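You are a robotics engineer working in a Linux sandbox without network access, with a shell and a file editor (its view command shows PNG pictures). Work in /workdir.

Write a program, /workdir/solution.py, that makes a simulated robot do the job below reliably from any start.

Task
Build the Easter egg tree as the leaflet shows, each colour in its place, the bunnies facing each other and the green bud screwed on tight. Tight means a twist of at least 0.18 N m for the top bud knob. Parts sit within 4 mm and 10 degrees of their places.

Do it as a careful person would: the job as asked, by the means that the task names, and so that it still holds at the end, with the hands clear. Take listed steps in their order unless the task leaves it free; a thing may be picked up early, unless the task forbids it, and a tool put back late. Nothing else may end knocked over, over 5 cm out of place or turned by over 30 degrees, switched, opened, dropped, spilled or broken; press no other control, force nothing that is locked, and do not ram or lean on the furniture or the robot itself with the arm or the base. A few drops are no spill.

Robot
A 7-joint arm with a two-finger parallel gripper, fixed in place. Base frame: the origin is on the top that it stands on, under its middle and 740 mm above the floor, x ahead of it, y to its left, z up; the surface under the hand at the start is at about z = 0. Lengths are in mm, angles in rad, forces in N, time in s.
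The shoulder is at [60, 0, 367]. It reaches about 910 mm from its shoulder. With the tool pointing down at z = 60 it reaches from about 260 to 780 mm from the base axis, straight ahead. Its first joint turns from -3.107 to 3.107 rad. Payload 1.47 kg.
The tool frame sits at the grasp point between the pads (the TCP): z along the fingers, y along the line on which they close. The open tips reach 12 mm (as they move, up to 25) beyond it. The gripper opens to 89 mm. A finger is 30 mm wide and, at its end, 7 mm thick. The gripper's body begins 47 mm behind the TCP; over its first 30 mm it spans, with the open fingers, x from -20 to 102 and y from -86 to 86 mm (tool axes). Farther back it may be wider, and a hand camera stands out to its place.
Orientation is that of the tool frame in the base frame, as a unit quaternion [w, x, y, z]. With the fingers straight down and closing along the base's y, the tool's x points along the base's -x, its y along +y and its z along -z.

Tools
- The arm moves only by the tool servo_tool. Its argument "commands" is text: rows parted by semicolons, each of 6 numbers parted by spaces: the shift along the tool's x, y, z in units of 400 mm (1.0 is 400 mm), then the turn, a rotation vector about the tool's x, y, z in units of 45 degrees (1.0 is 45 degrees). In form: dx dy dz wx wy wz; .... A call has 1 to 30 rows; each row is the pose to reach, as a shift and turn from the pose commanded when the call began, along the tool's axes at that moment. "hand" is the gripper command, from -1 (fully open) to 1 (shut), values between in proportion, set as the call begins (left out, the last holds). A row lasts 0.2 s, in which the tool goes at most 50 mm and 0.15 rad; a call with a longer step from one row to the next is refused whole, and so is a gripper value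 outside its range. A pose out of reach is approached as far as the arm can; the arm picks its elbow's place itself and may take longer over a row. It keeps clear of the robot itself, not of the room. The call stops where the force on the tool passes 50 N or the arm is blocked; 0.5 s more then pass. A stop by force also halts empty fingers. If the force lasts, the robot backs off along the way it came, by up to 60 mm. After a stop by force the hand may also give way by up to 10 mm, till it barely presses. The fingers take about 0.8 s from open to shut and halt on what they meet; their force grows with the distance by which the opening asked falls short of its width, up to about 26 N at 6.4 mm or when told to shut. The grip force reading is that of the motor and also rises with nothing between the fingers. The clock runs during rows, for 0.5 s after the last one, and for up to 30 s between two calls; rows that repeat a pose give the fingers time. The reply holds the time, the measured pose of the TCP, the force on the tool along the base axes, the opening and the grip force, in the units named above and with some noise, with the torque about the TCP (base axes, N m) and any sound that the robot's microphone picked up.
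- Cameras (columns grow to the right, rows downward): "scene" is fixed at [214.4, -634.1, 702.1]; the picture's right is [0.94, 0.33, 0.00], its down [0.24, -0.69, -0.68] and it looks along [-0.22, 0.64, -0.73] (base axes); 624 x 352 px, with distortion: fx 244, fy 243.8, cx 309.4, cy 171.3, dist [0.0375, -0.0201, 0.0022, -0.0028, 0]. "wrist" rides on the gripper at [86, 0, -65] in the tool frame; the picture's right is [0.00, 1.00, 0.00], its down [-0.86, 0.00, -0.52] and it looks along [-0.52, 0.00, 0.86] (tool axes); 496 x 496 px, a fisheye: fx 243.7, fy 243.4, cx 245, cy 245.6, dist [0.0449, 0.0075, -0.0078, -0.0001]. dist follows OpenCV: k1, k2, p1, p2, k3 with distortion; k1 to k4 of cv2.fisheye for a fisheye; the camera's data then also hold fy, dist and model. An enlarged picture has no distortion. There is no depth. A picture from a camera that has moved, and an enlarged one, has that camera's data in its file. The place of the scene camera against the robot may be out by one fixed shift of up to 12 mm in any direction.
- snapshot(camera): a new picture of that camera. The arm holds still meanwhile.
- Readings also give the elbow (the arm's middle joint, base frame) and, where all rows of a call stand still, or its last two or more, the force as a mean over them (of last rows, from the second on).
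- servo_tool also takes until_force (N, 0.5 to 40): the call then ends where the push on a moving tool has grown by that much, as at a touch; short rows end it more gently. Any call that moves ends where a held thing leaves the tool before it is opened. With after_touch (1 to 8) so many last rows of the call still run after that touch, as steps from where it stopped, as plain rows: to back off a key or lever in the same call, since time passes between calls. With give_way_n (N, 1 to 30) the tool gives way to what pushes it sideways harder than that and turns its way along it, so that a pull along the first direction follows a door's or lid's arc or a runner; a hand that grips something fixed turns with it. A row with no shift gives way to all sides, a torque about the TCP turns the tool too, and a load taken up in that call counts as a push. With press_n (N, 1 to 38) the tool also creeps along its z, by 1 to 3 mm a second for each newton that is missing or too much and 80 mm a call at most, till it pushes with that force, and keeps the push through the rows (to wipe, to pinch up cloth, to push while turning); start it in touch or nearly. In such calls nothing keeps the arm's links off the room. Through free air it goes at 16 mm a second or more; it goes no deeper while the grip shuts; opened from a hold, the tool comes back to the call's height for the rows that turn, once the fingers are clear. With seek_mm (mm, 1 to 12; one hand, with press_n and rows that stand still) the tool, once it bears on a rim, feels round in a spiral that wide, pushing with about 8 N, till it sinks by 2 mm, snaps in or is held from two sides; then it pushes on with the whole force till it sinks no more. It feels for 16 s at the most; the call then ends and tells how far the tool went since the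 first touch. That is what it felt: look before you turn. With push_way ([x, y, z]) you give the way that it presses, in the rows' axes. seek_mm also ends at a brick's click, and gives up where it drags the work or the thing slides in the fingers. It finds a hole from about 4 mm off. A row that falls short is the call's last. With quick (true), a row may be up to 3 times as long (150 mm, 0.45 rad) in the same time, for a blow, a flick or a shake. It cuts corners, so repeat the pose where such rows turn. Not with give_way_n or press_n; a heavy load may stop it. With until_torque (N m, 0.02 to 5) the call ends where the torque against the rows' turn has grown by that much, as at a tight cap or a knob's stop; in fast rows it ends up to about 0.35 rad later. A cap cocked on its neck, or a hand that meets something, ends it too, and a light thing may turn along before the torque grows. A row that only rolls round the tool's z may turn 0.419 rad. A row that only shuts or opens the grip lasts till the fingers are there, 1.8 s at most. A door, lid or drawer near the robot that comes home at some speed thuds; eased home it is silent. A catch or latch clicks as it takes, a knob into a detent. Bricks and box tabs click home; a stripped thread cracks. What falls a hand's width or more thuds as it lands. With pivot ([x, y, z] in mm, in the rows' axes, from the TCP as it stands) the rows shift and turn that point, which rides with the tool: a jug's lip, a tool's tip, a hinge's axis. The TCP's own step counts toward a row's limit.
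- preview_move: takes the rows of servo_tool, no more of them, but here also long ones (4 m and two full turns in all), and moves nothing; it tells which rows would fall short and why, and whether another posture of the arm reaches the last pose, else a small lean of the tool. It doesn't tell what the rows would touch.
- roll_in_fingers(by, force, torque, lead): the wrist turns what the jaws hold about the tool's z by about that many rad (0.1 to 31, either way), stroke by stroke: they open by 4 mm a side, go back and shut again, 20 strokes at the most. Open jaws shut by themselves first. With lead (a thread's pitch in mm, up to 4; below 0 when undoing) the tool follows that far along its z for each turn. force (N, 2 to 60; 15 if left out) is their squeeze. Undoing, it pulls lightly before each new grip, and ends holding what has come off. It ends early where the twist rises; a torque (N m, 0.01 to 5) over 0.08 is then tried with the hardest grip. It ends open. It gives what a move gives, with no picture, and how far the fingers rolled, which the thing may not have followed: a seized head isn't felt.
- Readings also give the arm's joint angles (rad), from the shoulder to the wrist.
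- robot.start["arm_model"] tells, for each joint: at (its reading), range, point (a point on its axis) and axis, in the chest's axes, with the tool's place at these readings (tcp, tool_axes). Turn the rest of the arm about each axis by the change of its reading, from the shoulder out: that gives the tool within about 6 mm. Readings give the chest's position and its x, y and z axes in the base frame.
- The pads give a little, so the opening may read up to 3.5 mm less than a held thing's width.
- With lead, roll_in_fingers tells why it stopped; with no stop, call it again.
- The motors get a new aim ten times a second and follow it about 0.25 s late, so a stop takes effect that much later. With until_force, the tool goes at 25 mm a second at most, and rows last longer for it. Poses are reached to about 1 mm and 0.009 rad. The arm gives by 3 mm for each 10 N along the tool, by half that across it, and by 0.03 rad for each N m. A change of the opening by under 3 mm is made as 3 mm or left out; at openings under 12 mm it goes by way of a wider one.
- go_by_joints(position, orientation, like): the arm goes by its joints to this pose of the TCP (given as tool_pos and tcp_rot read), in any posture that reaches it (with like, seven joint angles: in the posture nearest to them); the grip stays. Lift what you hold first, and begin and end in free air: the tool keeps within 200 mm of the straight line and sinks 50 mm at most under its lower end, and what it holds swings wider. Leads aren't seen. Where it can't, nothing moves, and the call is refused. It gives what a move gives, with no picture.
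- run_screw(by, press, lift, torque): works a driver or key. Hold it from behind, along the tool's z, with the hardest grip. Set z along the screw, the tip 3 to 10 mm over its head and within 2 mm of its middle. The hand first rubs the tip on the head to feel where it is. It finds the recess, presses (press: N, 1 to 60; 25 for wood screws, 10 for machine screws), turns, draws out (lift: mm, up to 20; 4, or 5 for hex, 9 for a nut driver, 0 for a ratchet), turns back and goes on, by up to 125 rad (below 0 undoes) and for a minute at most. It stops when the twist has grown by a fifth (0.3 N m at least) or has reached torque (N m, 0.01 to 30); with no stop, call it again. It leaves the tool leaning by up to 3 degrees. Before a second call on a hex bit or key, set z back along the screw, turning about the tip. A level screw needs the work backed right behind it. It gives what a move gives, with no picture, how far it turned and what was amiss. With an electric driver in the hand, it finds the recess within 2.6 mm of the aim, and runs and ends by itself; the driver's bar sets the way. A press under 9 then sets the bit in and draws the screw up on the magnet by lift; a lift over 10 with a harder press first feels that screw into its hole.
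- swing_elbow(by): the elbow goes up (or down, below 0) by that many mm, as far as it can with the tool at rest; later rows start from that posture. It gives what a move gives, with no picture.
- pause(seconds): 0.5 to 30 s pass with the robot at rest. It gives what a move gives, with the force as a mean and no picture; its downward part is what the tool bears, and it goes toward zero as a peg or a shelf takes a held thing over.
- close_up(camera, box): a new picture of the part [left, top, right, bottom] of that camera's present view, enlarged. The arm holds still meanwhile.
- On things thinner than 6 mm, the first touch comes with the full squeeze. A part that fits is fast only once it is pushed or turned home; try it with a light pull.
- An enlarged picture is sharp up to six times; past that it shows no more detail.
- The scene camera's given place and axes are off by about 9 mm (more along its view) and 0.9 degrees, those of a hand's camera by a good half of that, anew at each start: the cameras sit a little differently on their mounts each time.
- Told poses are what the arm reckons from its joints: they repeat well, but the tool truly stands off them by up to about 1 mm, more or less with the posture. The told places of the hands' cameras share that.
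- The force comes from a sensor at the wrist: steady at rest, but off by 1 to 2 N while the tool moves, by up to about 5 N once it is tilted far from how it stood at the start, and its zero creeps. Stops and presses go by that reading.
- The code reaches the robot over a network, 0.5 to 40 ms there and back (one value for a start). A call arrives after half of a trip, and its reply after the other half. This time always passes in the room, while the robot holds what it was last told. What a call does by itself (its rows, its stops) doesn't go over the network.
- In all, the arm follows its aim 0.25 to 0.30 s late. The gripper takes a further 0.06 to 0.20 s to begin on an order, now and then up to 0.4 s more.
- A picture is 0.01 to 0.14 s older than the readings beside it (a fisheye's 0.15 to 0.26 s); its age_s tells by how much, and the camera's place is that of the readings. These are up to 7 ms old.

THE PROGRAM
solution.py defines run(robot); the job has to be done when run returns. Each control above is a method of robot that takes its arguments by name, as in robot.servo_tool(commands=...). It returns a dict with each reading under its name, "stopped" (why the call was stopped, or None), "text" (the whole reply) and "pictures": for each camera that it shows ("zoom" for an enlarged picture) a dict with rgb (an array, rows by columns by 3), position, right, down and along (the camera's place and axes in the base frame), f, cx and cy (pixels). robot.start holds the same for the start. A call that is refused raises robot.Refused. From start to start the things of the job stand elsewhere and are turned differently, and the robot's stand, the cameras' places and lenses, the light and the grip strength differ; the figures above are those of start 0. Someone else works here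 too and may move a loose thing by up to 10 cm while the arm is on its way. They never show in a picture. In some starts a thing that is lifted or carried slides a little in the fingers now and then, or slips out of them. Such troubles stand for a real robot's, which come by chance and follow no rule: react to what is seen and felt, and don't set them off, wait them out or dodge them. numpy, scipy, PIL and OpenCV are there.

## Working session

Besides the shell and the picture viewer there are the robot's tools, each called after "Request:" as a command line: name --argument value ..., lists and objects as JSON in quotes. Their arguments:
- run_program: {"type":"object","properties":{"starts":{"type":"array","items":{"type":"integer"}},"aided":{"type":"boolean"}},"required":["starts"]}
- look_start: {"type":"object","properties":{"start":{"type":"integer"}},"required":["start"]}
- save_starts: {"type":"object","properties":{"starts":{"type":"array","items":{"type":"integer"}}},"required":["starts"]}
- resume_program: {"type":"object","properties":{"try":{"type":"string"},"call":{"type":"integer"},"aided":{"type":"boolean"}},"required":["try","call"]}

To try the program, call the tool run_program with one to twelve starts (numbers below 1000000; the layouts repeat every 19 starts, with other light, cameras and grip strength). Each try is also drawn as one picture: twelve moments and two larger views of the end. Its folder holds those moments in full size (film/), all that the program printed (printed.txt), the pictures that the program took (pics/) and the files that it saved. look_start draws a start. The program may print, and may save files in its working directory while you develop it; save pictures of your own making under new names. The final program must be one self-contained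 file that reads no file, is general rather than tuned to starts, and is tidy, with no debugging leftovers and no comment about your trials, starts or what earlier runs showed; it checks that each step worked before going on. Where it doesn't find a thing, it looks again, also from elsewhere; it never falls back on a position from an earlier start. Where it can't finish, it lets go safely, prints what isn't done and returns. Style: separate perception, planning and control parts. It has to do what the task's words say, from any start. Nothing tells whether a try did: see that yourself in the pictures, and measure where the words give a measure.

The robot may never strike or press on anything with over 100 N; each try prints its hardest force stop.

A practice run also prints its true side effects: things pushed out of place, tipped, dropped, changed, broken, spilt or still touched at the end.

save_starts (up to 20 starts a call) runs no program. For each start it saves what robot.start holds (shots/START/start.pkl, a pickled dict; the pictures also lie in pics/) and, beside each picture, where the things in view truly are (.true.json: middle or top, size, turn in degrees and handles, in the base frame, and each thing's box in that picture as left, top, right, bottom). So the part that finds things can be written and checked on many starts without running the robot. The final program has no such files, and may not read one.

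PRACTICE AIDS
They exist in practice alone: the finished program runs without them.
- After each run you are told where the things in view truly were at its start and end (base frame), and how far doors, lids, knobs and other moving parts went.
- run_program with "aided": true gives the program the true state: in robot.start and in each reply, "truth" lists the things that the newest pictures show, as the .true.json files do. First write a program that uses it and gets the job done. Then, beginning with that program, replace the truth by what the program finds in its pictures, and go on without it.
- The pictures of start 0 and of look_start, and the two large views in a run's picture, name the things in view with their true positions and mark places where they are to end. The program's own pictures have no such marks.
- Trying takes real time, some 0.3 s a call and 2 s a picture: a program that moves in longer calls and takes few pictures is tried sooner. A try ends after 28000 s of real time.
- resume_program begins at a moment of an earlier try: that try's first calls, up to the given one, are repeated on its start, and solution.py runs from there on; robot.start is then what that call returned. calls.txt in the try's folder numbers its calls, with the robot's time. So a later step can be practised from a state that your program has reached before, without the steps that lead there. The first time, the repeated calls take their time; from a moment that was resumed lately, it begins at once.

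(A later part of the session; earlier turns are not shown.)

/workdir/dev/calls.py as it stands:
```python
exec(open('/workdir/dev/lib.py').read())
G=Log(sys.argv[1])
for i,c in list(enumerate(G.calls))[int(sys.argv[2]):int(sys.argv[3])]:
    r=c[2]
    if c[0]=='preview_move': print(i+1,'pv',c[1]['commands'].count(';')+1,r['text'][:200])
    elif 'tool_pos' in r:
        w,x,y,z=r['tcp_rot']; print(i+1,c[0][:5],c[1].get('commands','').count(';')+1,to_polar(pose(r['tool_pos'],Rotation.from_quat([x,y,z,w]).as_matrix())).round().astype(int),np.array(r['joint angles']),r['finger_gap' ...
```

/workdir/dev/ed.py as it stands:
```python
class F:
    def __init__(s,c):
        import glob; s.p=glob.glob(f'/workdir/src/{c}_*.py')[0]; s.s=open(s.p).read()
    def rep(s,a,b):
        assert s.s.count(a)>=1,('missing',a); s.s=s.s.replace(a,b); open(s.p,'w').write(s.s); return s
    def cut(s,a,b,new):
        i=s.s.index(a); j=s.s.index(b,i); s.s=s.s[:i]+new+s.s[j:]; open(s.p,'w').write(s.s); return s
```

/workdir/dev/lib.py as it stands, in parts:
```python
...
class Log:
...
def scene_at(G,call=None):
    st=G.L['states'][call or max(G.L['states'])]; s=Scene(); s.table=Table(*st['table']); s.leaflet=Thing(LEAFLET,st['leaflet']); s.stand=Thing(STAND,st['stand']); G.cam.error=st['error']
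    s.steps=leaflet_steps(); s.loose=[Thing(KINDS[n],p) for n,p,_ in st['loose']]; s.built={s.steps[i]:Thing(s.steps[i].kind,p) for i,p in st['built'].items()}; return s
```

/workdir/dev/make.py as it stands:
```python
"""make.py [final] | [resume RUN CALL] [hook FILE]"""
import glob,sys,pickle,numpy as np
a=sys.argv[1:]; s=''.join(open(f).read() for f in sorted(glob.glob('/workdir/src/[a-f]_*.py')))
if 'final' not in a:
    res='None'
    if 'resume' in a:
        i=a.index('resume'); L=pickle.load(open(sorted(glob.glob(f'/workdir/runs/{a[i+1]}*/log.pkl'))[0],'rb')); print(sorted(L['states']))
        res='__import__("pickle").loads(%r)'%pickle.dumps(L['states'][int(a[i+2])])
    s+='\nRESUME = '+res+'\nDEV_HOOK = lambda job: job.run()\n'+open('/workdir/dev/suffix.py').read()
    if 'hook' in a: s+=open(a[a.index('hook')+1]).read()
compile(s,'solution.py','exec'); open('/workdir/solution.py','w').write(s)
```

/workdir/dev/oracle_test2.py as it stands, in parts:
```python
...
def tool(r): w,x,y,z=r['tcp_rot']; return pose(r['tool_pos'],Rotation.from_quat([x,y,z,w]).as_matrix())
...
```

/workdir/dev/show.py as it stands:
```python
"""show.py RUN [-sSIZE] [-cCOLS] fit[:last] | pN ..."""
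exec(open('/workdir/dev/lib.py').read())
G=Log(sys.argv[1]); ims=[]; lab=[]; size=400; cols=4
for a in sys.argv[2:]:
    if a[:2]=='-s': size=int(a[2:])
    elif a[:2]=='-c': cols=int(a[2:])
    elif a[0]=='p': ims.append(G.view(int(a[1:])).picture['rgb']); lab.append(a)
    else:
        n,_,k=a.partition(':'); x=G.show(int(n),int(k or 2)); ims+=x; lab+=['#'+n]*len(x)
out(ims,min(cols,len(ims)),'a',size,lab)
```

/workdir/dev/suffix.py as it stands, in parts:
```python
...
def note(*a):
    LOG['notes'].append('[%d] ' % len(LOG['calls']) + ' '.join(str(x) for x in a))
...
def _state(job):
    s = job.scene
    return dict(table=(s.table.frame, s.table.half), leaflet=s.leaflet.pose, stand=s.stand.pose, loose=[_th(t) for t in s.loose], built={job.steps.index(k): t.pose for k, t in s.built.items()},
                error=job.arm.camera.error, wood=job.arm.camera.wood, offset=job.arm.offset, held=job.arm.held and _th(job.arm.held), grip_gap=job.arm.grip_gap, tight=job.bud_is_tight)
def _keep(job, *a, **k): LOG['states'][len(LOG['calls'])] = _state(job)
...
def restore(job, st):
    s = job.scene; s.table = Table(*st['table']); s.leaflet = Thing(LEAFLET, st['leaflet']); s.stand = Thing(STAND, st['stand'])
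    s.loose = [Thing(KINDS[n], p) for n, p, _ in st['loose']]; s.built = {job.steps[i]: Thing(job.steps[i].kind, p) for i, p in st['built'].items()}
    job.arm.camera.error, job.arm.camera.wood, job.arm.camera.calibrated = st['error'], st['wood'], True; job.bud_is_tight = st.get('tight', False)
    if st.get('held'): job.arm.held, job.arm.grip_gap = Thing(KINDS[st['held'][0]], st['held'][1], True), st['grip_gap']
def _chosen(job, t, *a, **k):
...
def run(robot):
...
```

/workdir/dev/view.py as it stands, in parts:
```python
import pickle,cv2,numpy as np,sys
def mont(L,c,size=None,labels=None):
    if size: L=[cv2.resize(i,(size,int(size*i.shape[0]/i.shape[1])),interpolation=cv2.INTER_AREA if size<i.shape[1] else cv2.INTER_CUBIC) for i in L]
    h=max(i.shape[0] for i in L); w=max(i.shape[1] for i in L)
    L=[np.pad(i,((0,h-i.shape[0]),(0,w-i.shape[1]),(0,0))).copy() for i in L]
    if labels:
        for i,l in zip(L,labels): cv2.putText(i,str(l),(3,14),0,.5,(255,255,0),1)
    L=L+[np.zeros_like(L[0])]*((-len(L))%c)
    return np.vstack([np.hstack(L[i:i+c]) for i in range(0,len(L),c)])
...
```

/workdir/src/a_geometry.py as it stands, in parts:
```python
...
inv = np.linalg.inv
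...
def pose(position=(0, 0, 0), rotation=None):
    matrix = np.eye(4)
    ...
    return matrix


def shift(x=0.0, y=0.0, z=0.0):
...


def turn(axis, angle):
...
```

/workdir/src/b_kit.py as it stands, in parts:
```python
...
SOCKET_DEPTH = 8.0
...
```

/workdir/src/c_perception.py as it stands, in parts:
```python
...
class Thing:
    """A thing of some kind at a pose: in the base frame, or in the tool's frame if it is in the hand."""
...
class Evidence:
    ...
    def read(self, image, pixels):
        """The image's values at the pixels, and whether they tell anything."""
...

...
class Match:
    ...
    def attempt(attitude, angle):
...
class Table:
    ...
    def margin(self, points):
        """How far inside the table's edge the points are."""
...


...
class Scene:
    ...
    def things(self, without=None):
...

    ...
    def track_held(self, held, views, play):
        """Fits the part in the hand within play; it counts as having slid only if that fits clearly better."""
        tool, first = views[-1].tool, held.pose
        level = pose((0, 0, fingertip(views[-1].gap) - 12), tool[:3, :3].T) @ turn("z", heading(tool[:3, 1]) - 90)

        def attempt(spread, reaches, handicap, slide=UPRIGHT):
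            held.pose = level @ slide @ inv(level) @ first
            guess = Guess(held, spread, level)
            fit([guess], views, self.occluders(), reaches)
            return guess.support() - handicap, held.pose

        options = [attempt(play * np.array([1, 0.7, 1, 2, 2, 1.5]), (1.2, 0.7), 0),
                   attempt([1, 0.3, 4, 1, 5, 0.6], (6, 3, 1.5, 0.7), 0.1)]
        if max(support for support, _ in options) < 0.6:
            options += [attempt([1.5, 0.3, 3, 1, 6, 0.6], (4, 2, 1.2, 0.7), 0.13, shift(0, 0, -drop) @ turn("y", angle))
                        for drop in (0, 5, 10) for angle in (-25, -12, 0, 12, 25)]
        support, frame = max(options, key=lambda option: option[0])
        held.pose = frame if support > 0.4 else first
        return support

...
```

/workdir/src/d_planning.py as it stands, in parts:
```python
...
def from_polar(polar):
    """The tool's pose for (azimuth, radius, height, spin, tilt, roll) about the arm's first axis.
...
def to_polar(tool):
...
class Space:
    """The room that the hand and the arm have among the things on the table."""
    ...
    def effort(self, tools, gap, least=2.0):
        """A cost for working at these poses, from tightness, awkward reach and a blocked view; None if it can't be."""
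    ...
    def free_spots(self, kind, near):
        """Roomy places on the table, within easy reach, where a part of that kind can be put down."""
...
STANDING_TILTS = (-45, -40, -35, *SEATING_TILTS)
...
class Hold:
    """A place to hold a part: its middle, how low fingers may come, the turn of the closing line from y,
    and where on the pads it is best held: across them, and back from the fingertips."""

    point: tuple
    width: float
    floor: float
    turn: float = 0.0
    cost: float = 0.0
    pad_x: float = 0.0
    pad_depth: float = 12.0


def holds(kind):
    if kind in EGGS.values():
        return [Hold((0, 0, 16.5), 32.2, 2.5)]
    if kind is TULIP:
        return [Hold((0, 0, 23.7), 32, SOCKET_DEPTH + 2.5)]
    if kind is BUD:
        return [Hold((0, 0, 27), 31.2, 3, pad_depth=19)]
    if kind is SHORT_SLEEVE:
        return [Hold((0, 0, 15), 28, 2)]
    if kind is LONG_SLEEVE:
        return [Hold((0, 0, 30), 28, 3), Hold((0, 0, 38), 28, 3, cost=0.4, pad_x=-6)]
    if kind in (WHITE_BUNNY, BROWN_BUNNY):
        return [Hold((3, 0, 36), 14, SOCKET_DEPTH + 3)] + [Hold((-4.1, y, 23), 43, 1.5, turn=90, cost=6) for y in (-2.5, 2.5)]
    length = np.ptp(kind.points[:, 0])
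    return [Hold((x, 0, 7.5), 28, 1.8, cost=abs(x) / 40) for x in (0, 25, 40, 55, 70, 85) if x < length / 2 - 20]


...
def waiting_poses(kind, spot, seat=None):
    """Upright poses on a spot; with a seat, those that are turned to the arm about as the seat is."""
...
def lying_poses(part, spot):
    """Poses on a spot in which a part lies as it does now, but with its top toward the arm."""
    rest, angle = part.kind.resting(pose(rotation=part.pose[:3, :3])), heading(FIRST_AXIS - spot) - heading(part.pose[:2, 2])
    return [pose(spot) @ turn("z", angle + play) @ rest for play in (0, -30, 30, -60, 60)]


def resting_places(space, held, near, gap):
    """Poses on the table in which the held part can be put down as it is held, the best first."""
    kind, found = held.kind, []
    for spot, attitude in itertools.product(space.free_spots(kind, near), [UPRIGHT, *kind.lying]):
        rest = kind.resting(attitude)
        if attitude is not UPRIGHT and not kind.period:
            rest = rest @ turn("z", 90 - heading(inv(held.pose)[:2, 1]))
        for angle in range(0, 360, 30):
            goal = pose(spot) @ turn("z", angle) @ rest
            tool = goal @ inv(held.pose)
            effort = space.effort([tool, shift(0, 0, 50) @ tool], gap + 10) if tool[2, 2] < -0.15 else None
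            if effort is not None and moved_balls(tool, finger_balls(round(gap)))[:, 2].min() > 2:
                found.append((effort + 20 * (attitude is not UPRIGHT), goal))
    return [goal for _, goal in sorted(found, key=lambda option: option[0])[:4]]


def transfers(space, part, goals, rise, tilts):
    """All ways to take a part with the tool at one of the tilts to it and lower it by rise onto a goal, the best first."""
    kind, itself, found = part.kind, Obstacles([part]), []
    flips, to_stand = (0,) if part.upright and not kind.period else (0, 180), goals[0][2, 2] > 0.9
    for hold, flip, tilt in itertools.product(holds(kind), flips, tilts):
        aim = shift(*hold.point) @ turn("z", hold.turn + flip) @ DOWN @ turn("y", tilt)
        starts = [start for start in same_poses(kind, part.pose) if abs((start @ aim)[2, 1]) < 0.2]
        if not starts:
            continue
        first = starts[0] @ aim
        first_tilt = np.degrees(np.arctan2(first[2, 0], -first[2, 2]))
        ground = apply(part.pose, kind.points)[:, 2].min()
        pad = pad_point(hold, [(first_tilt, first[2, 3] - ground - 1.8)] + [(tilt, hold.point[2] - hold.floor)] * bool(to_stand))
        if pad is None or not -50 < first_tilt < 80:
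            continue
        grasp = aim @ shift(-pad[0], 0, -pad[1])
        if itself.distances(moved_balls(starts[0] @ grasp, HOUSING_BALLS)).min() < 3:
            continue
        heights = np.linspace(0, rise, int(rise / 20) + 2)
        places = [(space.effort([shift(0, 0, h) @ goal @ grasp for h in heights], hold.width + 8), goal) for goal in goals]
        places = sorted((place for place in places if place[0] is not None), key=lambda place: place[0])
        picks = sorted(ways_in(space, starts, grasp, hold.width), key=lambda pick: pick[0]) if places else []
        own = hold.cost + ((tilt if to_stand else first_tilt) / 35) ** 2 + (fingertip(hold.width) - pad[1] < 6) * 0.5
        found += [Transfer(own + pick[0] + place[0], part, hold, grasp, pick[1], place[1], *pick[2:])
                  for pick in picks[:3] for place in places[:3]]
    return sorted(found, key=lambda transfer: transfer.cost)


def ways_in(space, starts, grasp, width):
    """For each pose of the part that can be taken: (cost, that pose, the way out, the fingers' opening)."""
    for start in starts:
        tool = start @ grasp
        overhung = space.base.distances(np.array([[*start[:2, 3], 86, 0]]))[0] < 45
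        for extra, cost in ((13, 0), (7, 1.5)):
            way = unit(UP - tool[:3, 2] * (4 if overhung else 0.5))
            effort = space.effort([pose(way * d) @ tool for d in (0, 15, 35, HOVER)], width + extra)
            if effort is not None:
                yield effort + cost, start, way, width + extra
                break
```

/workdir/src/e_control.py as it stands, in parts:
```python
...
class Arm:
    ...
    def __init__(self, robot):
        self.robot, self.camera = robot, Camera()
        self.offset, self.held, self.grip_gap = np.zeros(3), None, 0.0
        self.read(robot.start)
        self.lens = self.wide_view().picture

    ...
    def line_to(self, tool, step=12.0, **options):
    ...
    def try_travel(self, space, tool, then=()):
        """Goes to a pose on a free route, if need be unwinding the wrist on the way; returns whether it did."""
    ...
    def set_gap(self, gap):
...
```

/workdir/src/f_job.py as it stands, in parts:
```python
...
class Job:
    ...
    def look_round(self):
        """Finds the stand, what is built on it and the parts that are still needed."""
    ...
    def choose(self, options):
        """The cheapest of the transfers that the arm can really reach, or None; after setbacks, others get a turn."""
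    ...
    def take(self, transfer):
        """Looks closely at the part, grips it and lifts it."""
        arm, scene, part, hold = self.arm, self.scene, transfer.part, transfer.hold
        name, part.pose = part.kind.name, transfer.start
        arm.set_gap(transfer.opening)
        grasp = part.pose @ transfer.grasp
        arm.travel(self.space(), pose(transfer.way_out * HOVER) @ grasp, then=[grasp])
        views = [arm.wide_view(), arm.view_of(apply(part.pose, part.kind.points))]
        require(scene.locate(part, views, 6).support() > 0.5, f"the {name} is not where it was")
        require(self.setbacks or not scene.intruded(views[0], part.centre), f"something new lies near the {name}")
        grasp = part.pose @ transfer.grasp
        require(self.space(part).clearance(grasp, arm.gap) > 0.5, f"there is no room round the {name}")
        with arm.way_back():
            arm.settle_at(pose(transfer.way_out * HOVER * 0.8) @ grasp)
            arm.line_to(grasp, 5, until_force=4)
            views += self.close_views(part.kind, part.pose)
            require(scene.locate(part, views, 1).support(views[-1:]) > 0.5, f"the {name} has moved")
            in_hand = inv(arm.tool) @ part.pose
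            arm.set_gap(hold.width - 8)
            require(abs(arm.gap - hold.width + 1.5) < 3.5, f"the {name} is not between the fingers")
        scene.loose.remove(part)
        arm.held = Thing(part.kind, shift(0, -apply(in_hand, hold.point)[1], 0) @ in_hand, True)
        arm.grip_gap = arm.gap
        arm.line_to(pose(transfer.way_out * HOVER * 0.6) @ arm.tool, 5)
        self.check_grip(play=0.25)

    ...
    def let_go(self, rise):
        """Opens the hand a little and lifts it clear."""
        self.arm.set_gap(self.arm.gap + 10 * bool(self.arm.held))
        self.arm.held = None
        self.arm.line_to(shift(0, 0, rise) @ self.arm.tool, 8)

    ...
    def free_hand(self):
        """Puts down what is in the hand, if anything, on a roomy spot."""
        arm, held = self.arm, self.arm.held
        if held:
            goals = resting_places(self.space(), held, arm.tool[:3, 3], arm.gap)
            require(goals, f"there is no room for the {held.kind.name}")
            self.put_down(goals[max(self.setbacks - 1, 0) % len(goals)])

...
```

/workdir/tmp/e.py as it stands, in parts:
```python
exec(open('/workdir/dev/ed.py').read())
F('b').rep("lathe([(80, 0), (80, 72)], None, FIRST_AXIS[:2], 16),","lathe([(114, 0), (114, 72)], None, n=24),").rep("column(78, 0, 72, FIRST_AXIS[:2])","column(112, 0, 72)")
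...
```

View /workdir/tmp/a.png

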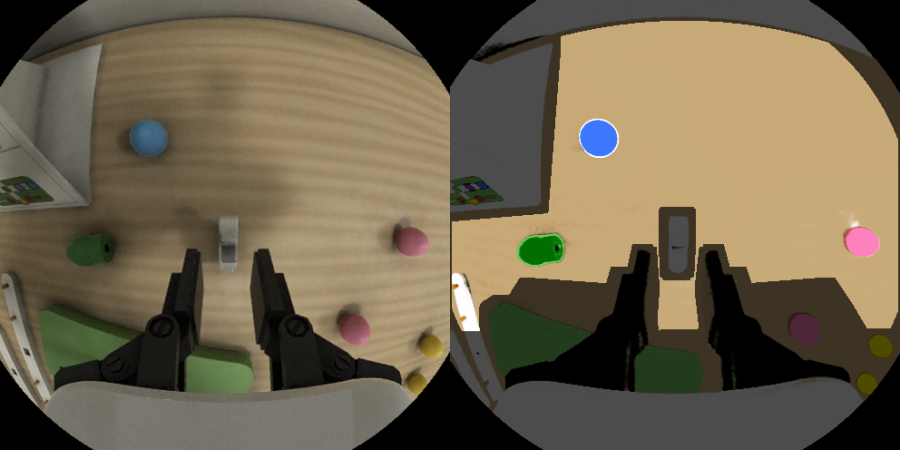

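Request:
resume_program --try "038_start6" --call 324

```text
start 6: the program ran to its end; ended at 2253 s after 1555 calls; force stops 0; side effects: none; picture: runs/040_start6/film.png
truly, at the start (base frame, mm): tree stand middle [288.0, 30.0, 97.0], turned -102.0 degrees; short trunk sleeve middle [384.0, 519.0, 11.0], turned 168.0 degrees; long branch middle [280.0, 218.0, 12.0], turned -2.0 degrees; painted egg middle [347.0, -218.0, 21.0], turned -162.0 degrees; painted egg middle [507.0, -322.0, 21.0], turned -30.0 degrees; painted egg middle [162.0, -117.0, 21.0], turned -98.0 degrees; painted egg middle [543.0, -12.0, 21.0], turned -115.0 degrees; long trunk sleeve middle [397.0, 308.0, 25.0], turned -28.0 degrees; medium branch middle [216.0, 286.0, 12.0], turned -175.0 degrees; painted egg middle [280.0, -376.0, 21.0], turned 92.0 degrees; painted egg middle [200.0, -384.0, 21.0], turned 68.0 degrees; long trunk sleeve middle [338.0, 369.0, 25.0], turned -81.0 degrees; short branch middle [199.0, 400.0, 12.0], turned 12.0 degrees; painted egg middle [67.0, -177.0, 21.0], turned -68.0 degrees; painted egg middle [196.0, -526.0, 21.0], turned 34.0 degrees; wooden bunny middle [407.0, -203.0, 38.0], turned -109.0 degrees
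truly, at the end (base frame, mm): tree stand middle [288.0, 30.0, 97.0], turned -102.0 degrees; long branch middle [280.0, 218.0, 12.0], turned -2.0 degrees; painted egg middle [347.0, -218.0, 21.0], turned -162.0 degrees; painted egg middle [440.0, -284.0, 21.0], turned -29.0 degrees; painted egg middle [156.0, -264.0, 21.0], turned 153.0 degrees; painted egg middle [543.0, -12.0, 21.0], turned -115.0 degrees; long trunk sleeve middle [-82.0, 142.0, 13.0], turned 172.0 degrees; medium branch middle [216.0, 286.0, 12.0], turned -175.0 degrees; painted egg middle [292.0, -361.0, 15.0], turned 111.0 degrees; painted egg middle [194.0, -381.0, 21.0], turned 65.0 degrees; long trunk sleeve middle [338.0, 369.0, 25.0], turned -81.0 degrees; short branch middle [247.0, 450.0, 12.0], turned 60.0 degrees; painted egg middle [67.0, -177.0, 21.0], turned -68.0 degrees; painted egg middle [196.0, -526.0, 21.0], turned 34.0 degrees; wooden bunny middle [274.0, 125.0, 53.0], turned -102.0 degrees; potted wooden tulip middle [264.0, 79.0, 46.0], turned 89.0 degrees
Setback: the spot is not free.
Setback: the spot is not free.
Setback: the spot is not free.
Setback: something new lies near the white bunny.
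Setback: something new lies near the brown bunny.
Setback: the brown bunny is not between the fingers.
Setback: the brown bunny has shifted in the hand.
Setback: the brown bunny is not where it was.
Setback: the brown bunny is not where it was.
Setback: the brown bunny is not between the fingers.
Setback: the brown bunny has shifted in the hand.
Setback: the brown bunny is not where it was.
Not done: brown bunny, tightening the bud
1552 calls 618 pics 1162s (robot 698s)
```

```bash
cd /workdir && echo
```

```text
(no output)
```

```bash
cd /workdir && grep -v "presence\|swing_elbow\|ODD \['out of reach\|track_stand\| sits " runs/040_start6/notes.txt | grep -i "bunny\|LOOKED\|TROUBLE\|gap\|plan" | cut -c1-170 | tail -75
```

```text
[1256]  #754 confirm brown bunny [ 1.   0.3 -0.1 -3.1 -0.9 -1.2] s0.24 !
[1256] LOOKED mount [-2.7  2.1  3.4 -0.1 -0.  -0.2] found 1 of 1 ['brown bunny']
[1258] plan none of 0
[1262] plan brown bunny LYING c12.3 hold (-4.1, -2.5, 23) [-52 373  28  25  50] [-52 419  32 -20 -40] !
[1268]  #755 locate brown bunny [ 1.1  0.2  0.2 -0.8 -0.8 -0.3] s0.91 
[1273]  #756 locate brown bunny [ 0.1 -0.3  0.  -0.5 -0.6 -0. ] s0.88 
[1276] TROUBLE in take the brown bunny is not between the fingers
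[1385]  #764 confirm brown bunny [ 2.2  1.4  3.7 -3.5 -2.3 -0.9] s0.35 !
[1396] LOOKED mount [-2.7  2.1  3.4 -0.1 -0.  -0.2] found 1 of 1 ['brown bunny']
[1398] plan none of 0
[1402] plan brown bunny LYING c12.3 hold (-4.1, -2.5, 23) [-52 380  28  40  55] [-57 418  30 -20 -35] !
[1410]  #767 locate brown bunny [ 0.5 -0.1 -0.3  0.8 -2.5 -0. ] s0.88 
[1416]  #768 locate brown bunny [ 0.2 -0.2  0.3  0.4 -0.4 -0.1] s0.87 
[1419]  #769 attempt brown bunny [-0.  -0.   0.1 -0.1 -0.1 -0.3] s0.26 
[1419]  #770 attempt brown bunny [-2.  -0.1  1.4  0.1 -3.2 -0.1] s0.40 
[1419]  #771 attempt brown bunny [-1.3  0.3  1.9  0.3  2.8  0.6] s0.21 
[1419]  #772 attempt brown bunny [-3.3 -0.   0.9 -0.2 -0.5 -0.2] s0.32 
[1419]  #773 attempt brown bunny [-2.2 -0.   2.   0.2 -3.6 -0. ] s0.36 
[1419]  #774 attempt brown bunny [ 0.7  0.1  1.6 -0.2  0.7 -0.6] s0.35 
[1419]  #775 attempt brown bunny [4.4 0.  2.3 1.4 4.4 0.9] s0.39 
[1419]  #776 attempt brown bunny [-0.7 -0.   0.9 -0.7 -1.6  0.6] s0.21 
[1419]  #777 attempt brown bunny [-2.6  0.1  4.   0.1  2.9 -0.3] s0.35 
[1419]  #778 attempt brown bunny [-2.6  0.1  4.1  0.5 -4.1 -0.5] s0.38 
[1419]  #779 attempt brown bunny [ 0.1  0.2  3.7  0.6 -1.2  0.1] s0.32 
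[1419]  #780 attempt brown bunny [3.7 0.  4.9 1.7 1.1 1.2] s0.43 
[1419]  #781 attempt brown bunny [-0.3 -0.   2.1 -0.3  1.8 -0. ] s0.17 
[1419]  #782 attempt brown bunny [-0.9 -0.1  4.6 -0.5  1.  -0.1] s0.21 
[1419]  #783 attempt brown bunny [-2.4  0.1  5.9  0.3 -3.2 -0.8] s0.38 
[1419]  #784 attempt brown bunny [0.9 0.3 6.4 1.5 1.8 0.8] s0.41 
[1419]  #785 attempt brown bunny [ 1.9  0.3  6.2  1.9 -2.5  0.5] s0.42 
[1419] SLID brown bunny 0.0 mm 0.0 deg s0.30
[1419] TROUBLE in take the brown bunny has shifted in the hand
[1422] TROUBLE in command a move was refused: it found no way there; nothing moved
[1430]  #786 attempt brown bunny [-0. -0.  0.  0. -0. -0.] s0.28 
[1430]  #787 attempt brown bunny [-1.3 -0.3  0.  -0.1 -3.8 -0.3] s0.35 
[1430]  #788 attempt brown bunny [-1.2  0.2 -1.1 -0.6  2.2  0.1] s0.25 
[1430]  #789 attempt brown bunny [-0.9 -0.1 -2.  -0.2 -0.4 -0.1] s0.36 
[1430]  #790 attempt brown bunny [-2.8 -0.1 -0.2 -0.2 -4.1 -0.2] s0.34 
[1430]  #791 attempt brown bunny [-1.4 -0.2 -0.   0.6 -0.4 -0.2] s0.35 
[1430]  #792 attempt brown bunny [-1.7  0.   5.4 -0.9  7.8  0.1] s0.36 
[1430]  #793 attempt brown bunny [-0.1  0.   0.9  0.3  8.5  0.1] s0.34 
[1430]  #794 attempt brown bunny [-0.3  0.2  1.4  0.4  4.1  0.2] s0.36 
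[1430]  #795 attempt brown bunny [-0.8  0.1  2.3  0.4 -2.6  0.1] s0.36 
[1430]  #796 attempt brown bunny [0.8 0.3 4.3 0.5 5.4 0.3] s0.23 
[1430]  #797 attempt brown bunny [-0.5  0.1 -0.1 -0.6  3.9  0.3] s0.13 
[1430]  #798 attempt brown bunny [-0.6 -0.1  1.8 -1.8 -0.1 -0.1] s0.40 
[1430]  #799 attempt brown bunny [-1.8 -0.   3.6 -1.  -4.3  0.1] s0.39 
[1430]  #800 attempt brown bunny [-0.7  0.  -0.9 -0.5  1.5  0.1] s0.13 
[1430]  #801 attempt brown bunny [ 0.1  0.3 -0.1 -0.9  7.6  0.5] s0.17 
[1430]  #802 attempt brown bunny [-0.3  0.   0.8 -0.4  2.2  0. ] s0.17 
[1430] SLID brown bunny 0.0 mm 0.0 deg s0.28
[1432] TROUBLE in put_down a move was stopped: stopped in row 5: the force on the tool changed by as much as was asked; the commanded pose now lies on the row's line, as 
[1534] LOOKED mount [-2.7  2.1  3.4 -0.1 -0.  -0.2] found 0 of 1 []
[1537]  #808 attempt brown bunny [-0.  0. -0.  0. -0.  0.] s0.31 
[1537]  #809 attempt brown bunny [-1.   0.  -2.4  0.4 -4.1  0. ] s0.39 
[1537]  #810 attempt brown bunny [ 0.3  0.1 -1.4  0.3 -2.6  0.2] s0.29 
[1537]  #811 attempt brown bunny [-1.5 -0.2 -2.   0.8 -0.7 -0.1] s0.36 
[1537]  #812 attempt brown bunny [-1.1  0.1 -2.5  0.5 -4.8  0.1] s0.40 
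[1537]  #813 attempt brown bunny [-0.6  0.3  1.2 -2.2  6.4  0.5] s0.47 
[1537]  #814 attempt brown bunny [-2.8 -0.   4.6 -0.5  6.8  0. ] s0.44 
[1537]  #815 attempt brown bunny [ 0.6  0.  -1.2 -0.   6.8  0.3] s0.43 
[1537]  #816 attempt brown bunny [-0.2  0.   1.3  0.7  3.3  0.1] s0.46 
[1537]  #817 attempt brown bunny [-1.2  0.1  2.2  0.9 -3.3  0.1] s0.40 
[1537]  #818 attempt brown bunny [-1.5  0.1  8.3 -0.8 15.7  0.2] s0.42 
[1537]  #819 attempt brown bunny [-1.4  0.   2.1 -0.9  2.1  0.1] s0.15 
[1537]  #820 attempt brown bunny [-1.4  0.2  1.3 -1.1 -2.4  0.1] s0.39 
[1537]  #821 attempt brown bunny [-1.   0.   3.3 -0.2 -4.7  0.2] s0.40 
[1537]  #822 attempt brown bunny [-1.3  0.1 -0.7 -0.1  6.8  0.1] s0.18 
[1537]  #823 attempt brown bunny [-1.   0.1 -1.9  0.   0.3  0.2] s0.19 
[1537]  #824 attempt brown bunny [-0.3 -0.   0.8 -0.   1.6  0.1] s0.22 
[1537] SLID brown bunny 0.0 mm 0.0 deg s0.34
[1541] PUT DOWN brown bunny
[1545] plan brown bunny  c8.4 hold (3, 0, 36) [-91 306  44  61  55] [-18 182  57  96  55] 
[1550]  #825 locate brown bunny [ 3.6  4.3 -0.1  0.  -0.  -7.3] s0.17 !
[1550] TROUBLE in take the brown bunny is not where it was
```

```bash
cd /workdir && grep -n "plan brown\|PUT DOWN brown\|TROUBLE.*brown\|taken" runs/040_start6/notes.txt | cut -c1-150; python3 dev/calls.py 040 1272 1277;  python3 dev/calls.py 040 1415 1419; python3 dev/show.py 040 -s300 -c4 755:1 756:1 767:1 768:1 769:1 786:1 808:1 825:1
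```

```text
6:[15] plan brown bunny LYING c7.7 hold (-4.1, -2.5, 23) [-47 632  28  19   1] [ -43  411   27 -122    1] 
27:[30] taken gap 42.2 
294:[361] PUT DOWN brown bunny
305:[384] taken gap 32.0 
325:[421] taken gap 32.0 
439:[548] taken gap 14.5 
466:[586] plan brown bunny LYING c11.6 hold (-4.1, -2.5, 23) [ -65  453   29 -144   50] [-64 421  32  28 -40] 
468:[592] TROUBLE in take something new lies near the brown bunny
508:[662] plan brown bunny LYING c11.9 hold (-4.1, -2.5, 23) [ -65  453   29 -144   50] [-64 421  32  28 -40] 
511:[676] TROUBLE in take the brown bunny is not between the fingers
586:[799] plan brown bunny LYING c8.7 hold (-4.1, -2.5, 23) [ -65  446   25 -132   65] [-64 418  31  28 -25] 
607:[812] TROUBLE in take the brown bunny has shifted in the hand
628:[821] PUT DOWN brown bunny
694:[943] plan brown bunny LYING c10.7 hold (-4.1, -2.5, 23) [-52 419  27  -6  55] [-49 420  30  28 -35] 
715:[957] taken gap 41.9 
727:[972] PUT DOWN brown bunny
728:[976] plan brown bunny  c5.1 hold (3, 0, 36) [-51 403  45 119  45] [-18 182  59  95  45] 
730:[981] TROUBLE in take the brown bunny is not where it was
803:[1101] plan brown bunny LYING c13.4 hold (-4.1, -2.5, 23) [-49 389  28  52  55] [-49 420  30  28 -35] !
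825:[1117] taken gap 41.9 
830:[1124] PUT DOWN brown bunny
836:[1133] plan brown bunny  c5.0 hold (3, 0, 36) [-50 401  48 -61 -25] [-17 182  62 -86 -25] 
838:[1138] TROUBLE in take the brown bunny is not where it was
917:[1262] plan brown bunny LYING c12.3 hold (-4.1, -2.5, 23) [-52 373  28  25  50] [-52 419  32 -20 -40] !
922:[1276] TROUBLE in take the brown bunny is not between the fingers
992:[1402] plan brown bunny LYING c12.3 hold (-4.1, -2.5, 23) [-52 380  28  40  55] [-57 418  30 -20 -35] !
1017:[1419] TROUBLE in take the brown bunny has shifted in the hand
1109:[1541] PUT DOWN brown bunny
1110:[1545] plan brown bunny  c8.4 hold (3, 0, 36) [-91 306  44  61  55] [-18 182  57  96  55] 
1112:[1550] TROUBLE in take the brown bunny is not where it was
1274 servo 3 [-52 373  30  24  51   1] [ 0.29 -1.58 -2.34  2.49 -2.89  0.33  0.81] 37.3 [1.9, -0.4, 3.9] 
1275 servo 3 [-52 373  29  25  51   0] [ 0.29 -1.58 -2.34  2.49 -2.89  0.34  0.81] 56.4 [2.3, -0.3, 1.3] 
1276 servo 15 [-54 359  90  25  50   1] [ 0.21 -1.38 -2.21  2.65 -2.73  0.31  0.81] 56.4 [2.1, -0.5, 1.1] 
1277 servo 3 [-54 359  90  25  50   1] [ 0.21 -1.38 -2.21  2.65 -2.73  0.31  0.81] 88.4 [2.2, -0.3, 0.9] 
1417 servo 3 [-52 381  28  38  57   3] [ 0.49 -1.52 -2.38  2.25 -2.72 -0.07  0.61] 41.9 [2.6, -0.8, 1.7] 
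1418 servo 10 [-53 372  65  39  57   3] [ 0.45 -1.4  -2.33  2.34 -2.67 -0.09  0.63] 41.9 [2.7, -0.3, 1.5] 
```

View /workdir/tmp/a.png

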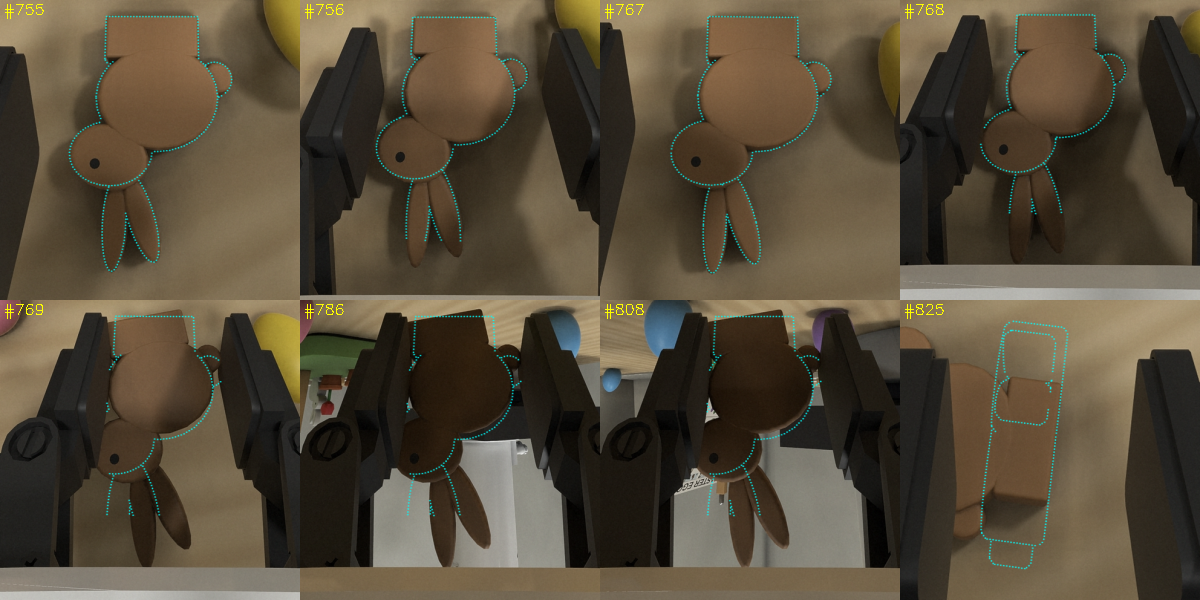

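```bash
cd /workdir && python3 - <<'E'
exec(open('/workdir/dev/ed.py').read())
d=F('d')
d.cut('''    """A place to hold a part: its middle''','''def holds(kind)''','''    """A place to hold a part."""

    point: tuple
    width: float
    floor: float  # how low on the part the fingers may come
    turn: float = 0.0  # of the closing line from the part's y
    cost: float = 0.0
    pad_x: float = 0.0  # where across the pads it is best held
    pad_depth: float = 12.0  # and how far back from the fingertips
    overhang: float = 0.0  # how much wider the hand has to open to pass the rest of the part
    least_tilt: float = 0.0


''')
d.rep('''        return [Hold((3, 0, 36), 14, SOCKET_DEPTH + 3)] + [Hold((-4.1, y, 23), 43, 1.5, turn=90, cost=6) for y in (-2.5, 2.5)]''',
'''        tail_and_belly = [Hold((-4.1, y, 22), 43, 1.5, turn=90, cost=6, overhang=14, least_tilt=55) for y in (-2.5, 2.5)]
        return [Hold((3, 0, 36), 14, SOCKET_DEPTH + 3), *tail_and_belly]''')
d.rep('''        if not starts:
            continue
        first = starts''','''        if not starts or abs(tilt) < hold.least_tilt:
            continue
        first = starts''')
d.rep('''        places = [(space.effort([shift(0, 0, h) @ goal @ grasp for h in heights], hold.width + 8), goal) for goal in goals]
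''','''        width = hold.width + hold.overhang
        places = [(space.effort([shift(0, 0, h) @ goal @ grasp for h in heights], width + 8), goal) for goal in goals]
''').rep("ways_in(space, starts, grasp, hold.width)","ways_in(space, starts, grasp, width)")
F('e').rep('''        self.offset, self.held, self.grip_gap = np.zeros(3), None, 0.0
''','''        self.offset = np.zeros(3)
        self.held, self.grip_gap, self.release_gap = None, 0.0, 0.0
''')
f=F('f')
f.rep('''        arm.grip_gap = arm.gap
''','''        arm.grip_gap, arm.release_gap = arm.gap, arm.gap + hold.overhang + 10
''').rep('''        self.arm.set_gap(self.arm.gap + 10 * bool(self.arm.held))
''','''        self.arm.set_gap(self.arm.release_gap if self.arm.held else self.arm.gap)
''').rep("resting_places(self.space(), held, arm.tool[:3, 3], arm.gap)","resting_places(self.space(), held, arm.tool[:3, 3], arm.gap, arm.release_gap)")
d.rep("def resting_places(space, held, near, gap):","def resting_places(space, held, near, gap, opening):").rep("shift(0, 0, 50) @ tool], gap + 10)","shift(0, 0, 50) @ tool], opening)")
F('c').rep('''                        for drop in (0, 5, 10) for angle in (-25, -12, 0, 12, 25)]
''','''                        for drop in (0, 5, 10) for angle in (-25, -12, 0, 12, 25)]
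            options += [attempt([3, 2, 3, 5, 5, 5], (6, 4, 2, 1.2, 0.7), 0.18, turn(axis, angle))
                        for axis in "xz" for angle in (-8, 8)]
''')
E
sed -i "s/grip_gap=job.arm.grip_gap, /grip_gap=job.arm.grip_gap, release_gap=job.arm.release_gap, /; s/st\['held'\]\[1\], True), st\['grip_gap'\]/st['held'][1], True), st['grip_gap']; job.arm.release_gap = st.get('release_gap', st['grip_gap'] + 10)/" dev/suffix.py
cat > dev/h_four.py <<'E'

def DEV_HOOK(job):
    FIRST = [3, 0, 1]
    job.steps[:] = [job.steps[i] for i in FIRST] + [s for i, s in enumerate(job.steps) if i not in FIRST]
    build = job.build; job.SETBACKS_IN_ALL = 3
    def limited(step):
        if step not in job.steps[:len(FIRST)]: raise SystemError('test over')
        build(step)
    job.build = limited
    job.run()
E
cat > tmp/d10.py <<'E'
exec(open('/workdir/dev/lib.py').read())
G=Log('040'); s=scene_at(G,1256); part=s.loose[0]; kind=part.kind
space=Space(s.things(part),s.table)
for spot in space.free_spots(kind,part.centre):
  for a in (0,90,180):
    p=Thing(kind,lying_poses(part,spot)[0]); p.pose=pose(spot)@turn('z',a)@pose(-spot)@p.pose
    T=transfers(space,p,waiting_poses(kind,spot),40,STANDING_TILTS)
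    print(spot,a,[(round(t.cost,1),to_polar(t.start@t.grasp).round(),to_polar(t.goal@t.grasp).round(),(inv(t.grasp)@np.r_[t.hold.point,1]).round(1)[:3]) for t in T[:1]])
  break
E
python3 tmp/d10.py; python3 dev/make.py resume 038 324 hook dev/h_four.py
```

```text
[ 317.12 -306.42    0.  ] 0 []
[ 317.12 -306.42    0.  ] 90 [(np.float64(12.4), array([-48., 404.,  30., -92., -27.,  -1.]), array([-53., 401.,  26., 103.,  63.,  -0.]), array([ 6. ,  0. , 19.9]))]
[ 317.12 -306.42    0.  ] 180 [(np.float64(11.1), array([-49., 388.,  30.,  -1., -27.,  -1.]), array([-53., 401.,  26., 103.,  63.,  -0.]), array([ 6. ,  0. , 19.9]))]
[108, 269, 324]
```

```bash
cd /workdir && python3 - <<'E'
exec(open('/workdir/dev/ed.py').read())
F('d').rep("but with its top toward the arm.","but crosswise to the arm, so that the hand can lean over it.").rep("for play in (0, -30, 30, -60, 60)]","for play in (90, -90, 70, -70, 110, -110)]")
E
python3 dev/make.py resume 038 324 hook dev/h_four.py
```

```text
[108, 269, 324]
```

Request:
resume_program --try "038_start6" --call 324

```text
start 6: the program ran to its end; ended at 687 s after 210 calls; force stops 0; side effects: none; picture: runs/041_start6/film.png
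truly, at the start (base frame, mm): tree stand middle [288.0, 30.0, 97.0], turned -102.0 degrees; short trunk sleeve middle [384.0, 519.0, 11.0], turned 168.0 degrees; long branch middle [280.0, 218.0, 12.0], turned -2.0 degrees; painted egg middle [347.0, -218.0, 21.0], turned -162.0 degrees; painted egg middle [507.0, -322.0, 21.0], turned -30.0 degrees; painted egg middle [162.0, -117.0, 21.0], turned -98.0 degrees; painted egg middle [543.0, -12.0, 21.0], turned -115.0 degrees; long trunk sleeve middle [397.0, 308.0, 25.0], turned -28.0 degrees; medium branch middle [216.0, 286.0, 12.0], turned -175.0 degrees; painted egg middle [280.0, -376.0, 21.0], turned 92.0 degrees; painted egg middle [200.0, -384.0, 21.0], turned 68.0 degrees; long trunk sleeve middle [338.0, 369.0, 25.0], turned -81.0 degrees; short branch middle [199.0, 400.0, 12.0], turned 12.0 degrees; painted egg middle [67.0, -177.0, 21.0], turned -68.0 degrees; painted egg middle [196.0, -526.0, 21.0], turned 34.0 degrees; wooden bunny middle [407.0, -203.0, 38.0], turned -109.0 degrees
truly, at the end (base frame, mm): tree stand middle [288.0, 30.0, 97.0], turned -102.0 degrees; long branch middle [280.0, 218.0, 12.0], turned -2.0 degrees; painted egg middle [347.0, -218.0, 21.0], turned -162.0 degrees; painted egg middle [442.0, -283.0, 21.0], turned -28.0 degrees; painted egg middle [156.0, -264.0, 21.0], turned 153.0 degrees; painted egg middle [543.0, -12.0, 21.0], turned -115.0 degrees; long trunk sleeve middle [-82.0, 142.0, 13.0], turned 172.0 degrees; medium branch middle [216.0, 286.0, 12.0], turned -175.0 degrees; long trunk sleeve middle [338.0, 369.0, 25.0], turned -81.0 degrees; short branch middle [247.0, 450.0, 12.0], turned 60.0 degrees; wooden bunny middle [449.0, -80.0, 38.0], turned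 -1.0 degrees; potted wooden tulip middle [264.0, 79.0, 46.0], turned 30.0 degrees; wooden bunny middle [236.0, -51.0, 53.0], turned 78.0 degrees; potted wooden tulip middle [245.0, -5.0, 46.0], turned 1.0 degrees; top bud knob middle [441.0, 61.0, 16.0], turned -83.0 degrees; leaflet middle [582.0, 270.0, 133.0], turned -90.0 degrees
[210] EXC 
  File "solution.py", line 2187, in run
    job = Job(Recorder(robot)); DEV_HOOK(job)
                                ~~~~~~~~^^^^^
  File "solution.py", line 2204, in DEV_HOOK
    job.run()
    ~~~~~~~^^
  File "solution.py", line 2080, in run
    self.work()
    ~~~~~~~~~^^
  File "solution.py", line 2139, in g
    try: r = f(self, *a, **k)
             ~^^^^^^^^^^^^^^^
  File "solution.py", line 2063, in work
    self.build(self.missing()[0])
    ~~~~~~~~~~^^^^^^^^^^^^^^^^^^^
  File "solution.py", line 2201, in limited
    if step not in job.steps[:len(FIRST)]: raise SystemError('test over')
                                           ^^^^^^^^^^^^^^^^^^^^^^^^^^^^^^
SystemError: test over

210 calls 49 pics 110s (robot 92s)
```

```bash
cd /workdir && dev/n 041 | head -20; cat > dev/h_drop.py <<'E'

DROPS = [('blue egg', 65), ('long sleeve', 65), ('white bunny', 65), ('short sleeve', 70), ('brown bunny', -45), ('purple egg', 60), ('tulip', 70)]
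def DEV_HOOK(job):
    job.look_round(); arm, scene = job.arm, job.scene
    for name, tilt in DROPS:
        try:
            part = next(p for p in scene.loose if p.kind.name == name and not hasattr(p, 'dropped')); space = job.space(part)
            spots = space.free_spots(part.kind, part.centre); spots = sorted(spots, key=lambda s: -min(space.room.table.margin(s), 150))
            t = job.choose(transfers(space, part, waiting_poses(part.kind, spots[0]), 40, (0, -25) if tilt > 0 else (45,))); job.take(t)
            p = to_polar(t.goal @ t.grasp); p[2] = 62; p[4] = 72 if tilt > 0 else -30
            for spin in (p[3], 0, 90, -90):
                p[3] = spin
                if arm.try_travel(job.space(), from_polar(p)): break
            held = arm.held; arm.held = None; arm.set_gap(arm.gap + 12); arm.line_to(shift(0, 0, 60) @ arm.tool)
            p = Thing(held.kind, t.goal); p.dropped = 1; scene.loose.append(p); note('DROPPED', name, t.goal[:3, 3], 'from', arm.tool[2, 3])
        except Exception as e: note('dropfail', name, repr(e))
    job.SETBACKS_IN_A_ROW = 4
    job.run()
E
python3 dev/make.py hook dev/h_drop.py
```

```text
== 041_start6
[3] plan none of 0
[5] plan none of 0
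[7] plan none of 0
[9] plan none of 0
[11] plan none of 0
[28] SLID brown bunny 2.0 mm 3.3 deg s0.62
[31] SLID brown bunny 2.3 mm 2.5 deg s0.79
[36] PUT DOWN brown bunny
[38] plan none of 0
[40] plan none of 0
[42] plan none of 0
[44] plan none of 0
[48] plan brown bunny LYING c13.2 hold (-4.1, -2.5, 22) [-51 543  30  71 -34] [ 93 359  28 160  55] !
[61] SLID brown bunny 1.5 mm 7.1 deg s0.75
[72] PUT DOWN brown bunny
[145] plan none of 0
[172] PUT DOWN tulip
[194] ODD ['out of reach, approached as far as the arm can: row 1']
  File "solution.py", line 2187, in run
```

Request:
run_program --starts '[8]'

```text
start 8: the program ran to its end; ended at 1520 s after 1162 calls; force stops 5, the hardest at 50 N; side effects: none; picture: runs/042_start8/film.png
truly, at the start (base frame, mm): tree stand middle [257.0, 323.0, 97.0], turned -90.0 degrees; short trunk sleeve middle [131.0, 621.0, 11.0], turned 82.0 degrees; long branch middle [247.0, 549.0, 12.0], turned -2.0 degrees; painted egg middle [338.0, -39.0, 21.0], turned -2.0 degrees; painted egg middle [349.0, -181.0, 21.0], turned 81.0 degrees; painted egg middle [283.0, -31.0, 21.0], turned 151.0 degrees; painted egg middle [299.0, 48.0, 21.0], turned 27.0 degrees; long trunk sleeve middle [352.0, 628.0, 25.0], turned -77.0 degrees; medium branch middle [142.0, 767.0, 12.0], turned -89.0 degrees; painted egg middle [191.0, 126.0, 21.0], turned -137.0 degrees; painted egg middle [399.0, 256.0, 21.0], turned -59.0 degrees; long trunk sleeve middle [448.0, 584.0, 25.0], turned -17.0 degrees; short branch middle [380.0, 377.0, 12.0], turned -90.0 degrees; painted egg middle [457.0, 44.0, 21.0], turned -152.0 degrees; painted egg middle [222.0, -70.0, 21.0], turned 38.0 degrees; wooden bunny middle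 [405.0, 82.0, 38.0], turned -86.0 degrees
truly, at the end (base frame, mm): tree stand middle [257.0, 323.0, 97.0], turned -90.0 degrees; short trunk sleeve middle [5.0, 422.0, 13.0], turned -42.0 degrees; long branch middle [247.0, 549.0, 12.0], turned -2.0 degrees; painted egg middle [338.0, -39.0, 21.0], turned -2.0 degrees; painted egg middle [349.0, -181.0, 21.0], turned 81.0 degrees; painted egg middle [480.0, -113.0, 16.0], turned 72.0 degrees; painted egg middle [299.0, 48.0, 21.0], turned 27.0 degrees; long trunk sleeve middle [97.0, 390.0, 13.0], turned 102.0 degrees; medium branch middle [142.0, 767.0, 12.0], turned -89.0 degrees; painted egg middle [191.0, 126.0, 21.0], turned -137.0 degrees; painted egg middle [399.0, 256.0, 21.0], turned -59.0 degrees; long trunk sleeve middle [448.0, 584.0, 25.0], turned -17.0 degrees; short branch middle [380.0, 377.0, 12.0], turned -90.0 degrees; painted egg middle [457.0, 44.0, 21.0], turned -152.0 degrees; painted egg middle [173.0, -218.0, 16.0], turned -104.0 degrees; wooden bunny middle [577.0, 208.0, 38.0], turned -75.0 degrees
Setback: a move was stopped: stopped in row 18: the force on the tool passed its limit at 50 N (the readings are from after the stop); the commanded pose is now the measured one.
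Setback: a move was stopped: stopped in row 14: the force on the tool passed its limit at 50 N (the readings are from after the stop); the commanded pose is now the measured one.
Setback: a move was stopped: stopped in row 21: the arm was blocked (hand on something outside); the commanded pose is now the measured one.
Setback: a move was stopped: stopped in row 16: the force on the tool passed its limit at 50 N (the readings are from after the stop); the commanded pose is now the measured one.
Setback: a move was stopped: stopped in row 17: the force on the tool passed its limit at 50 N (the readings are from after the stop); the commanded pose is now the measured one.
Setback: a move was stopped: stopped in row 14: the force on the tool passed its limit at 50 N (the readings are from after the stop); the commanded pose is now the measured one.
Not done: tulip, white bunny, brown bunny, short sleeve, long branch, pink egg, pink egg, blue egg, blue egg, long sleeve, medium branch, yellow egg, yellow egg, long sleeve, short branch, bud, purple egg, purple egg, tightening the bud
1162 calls 416 pics 1039s (robot 440s)
```

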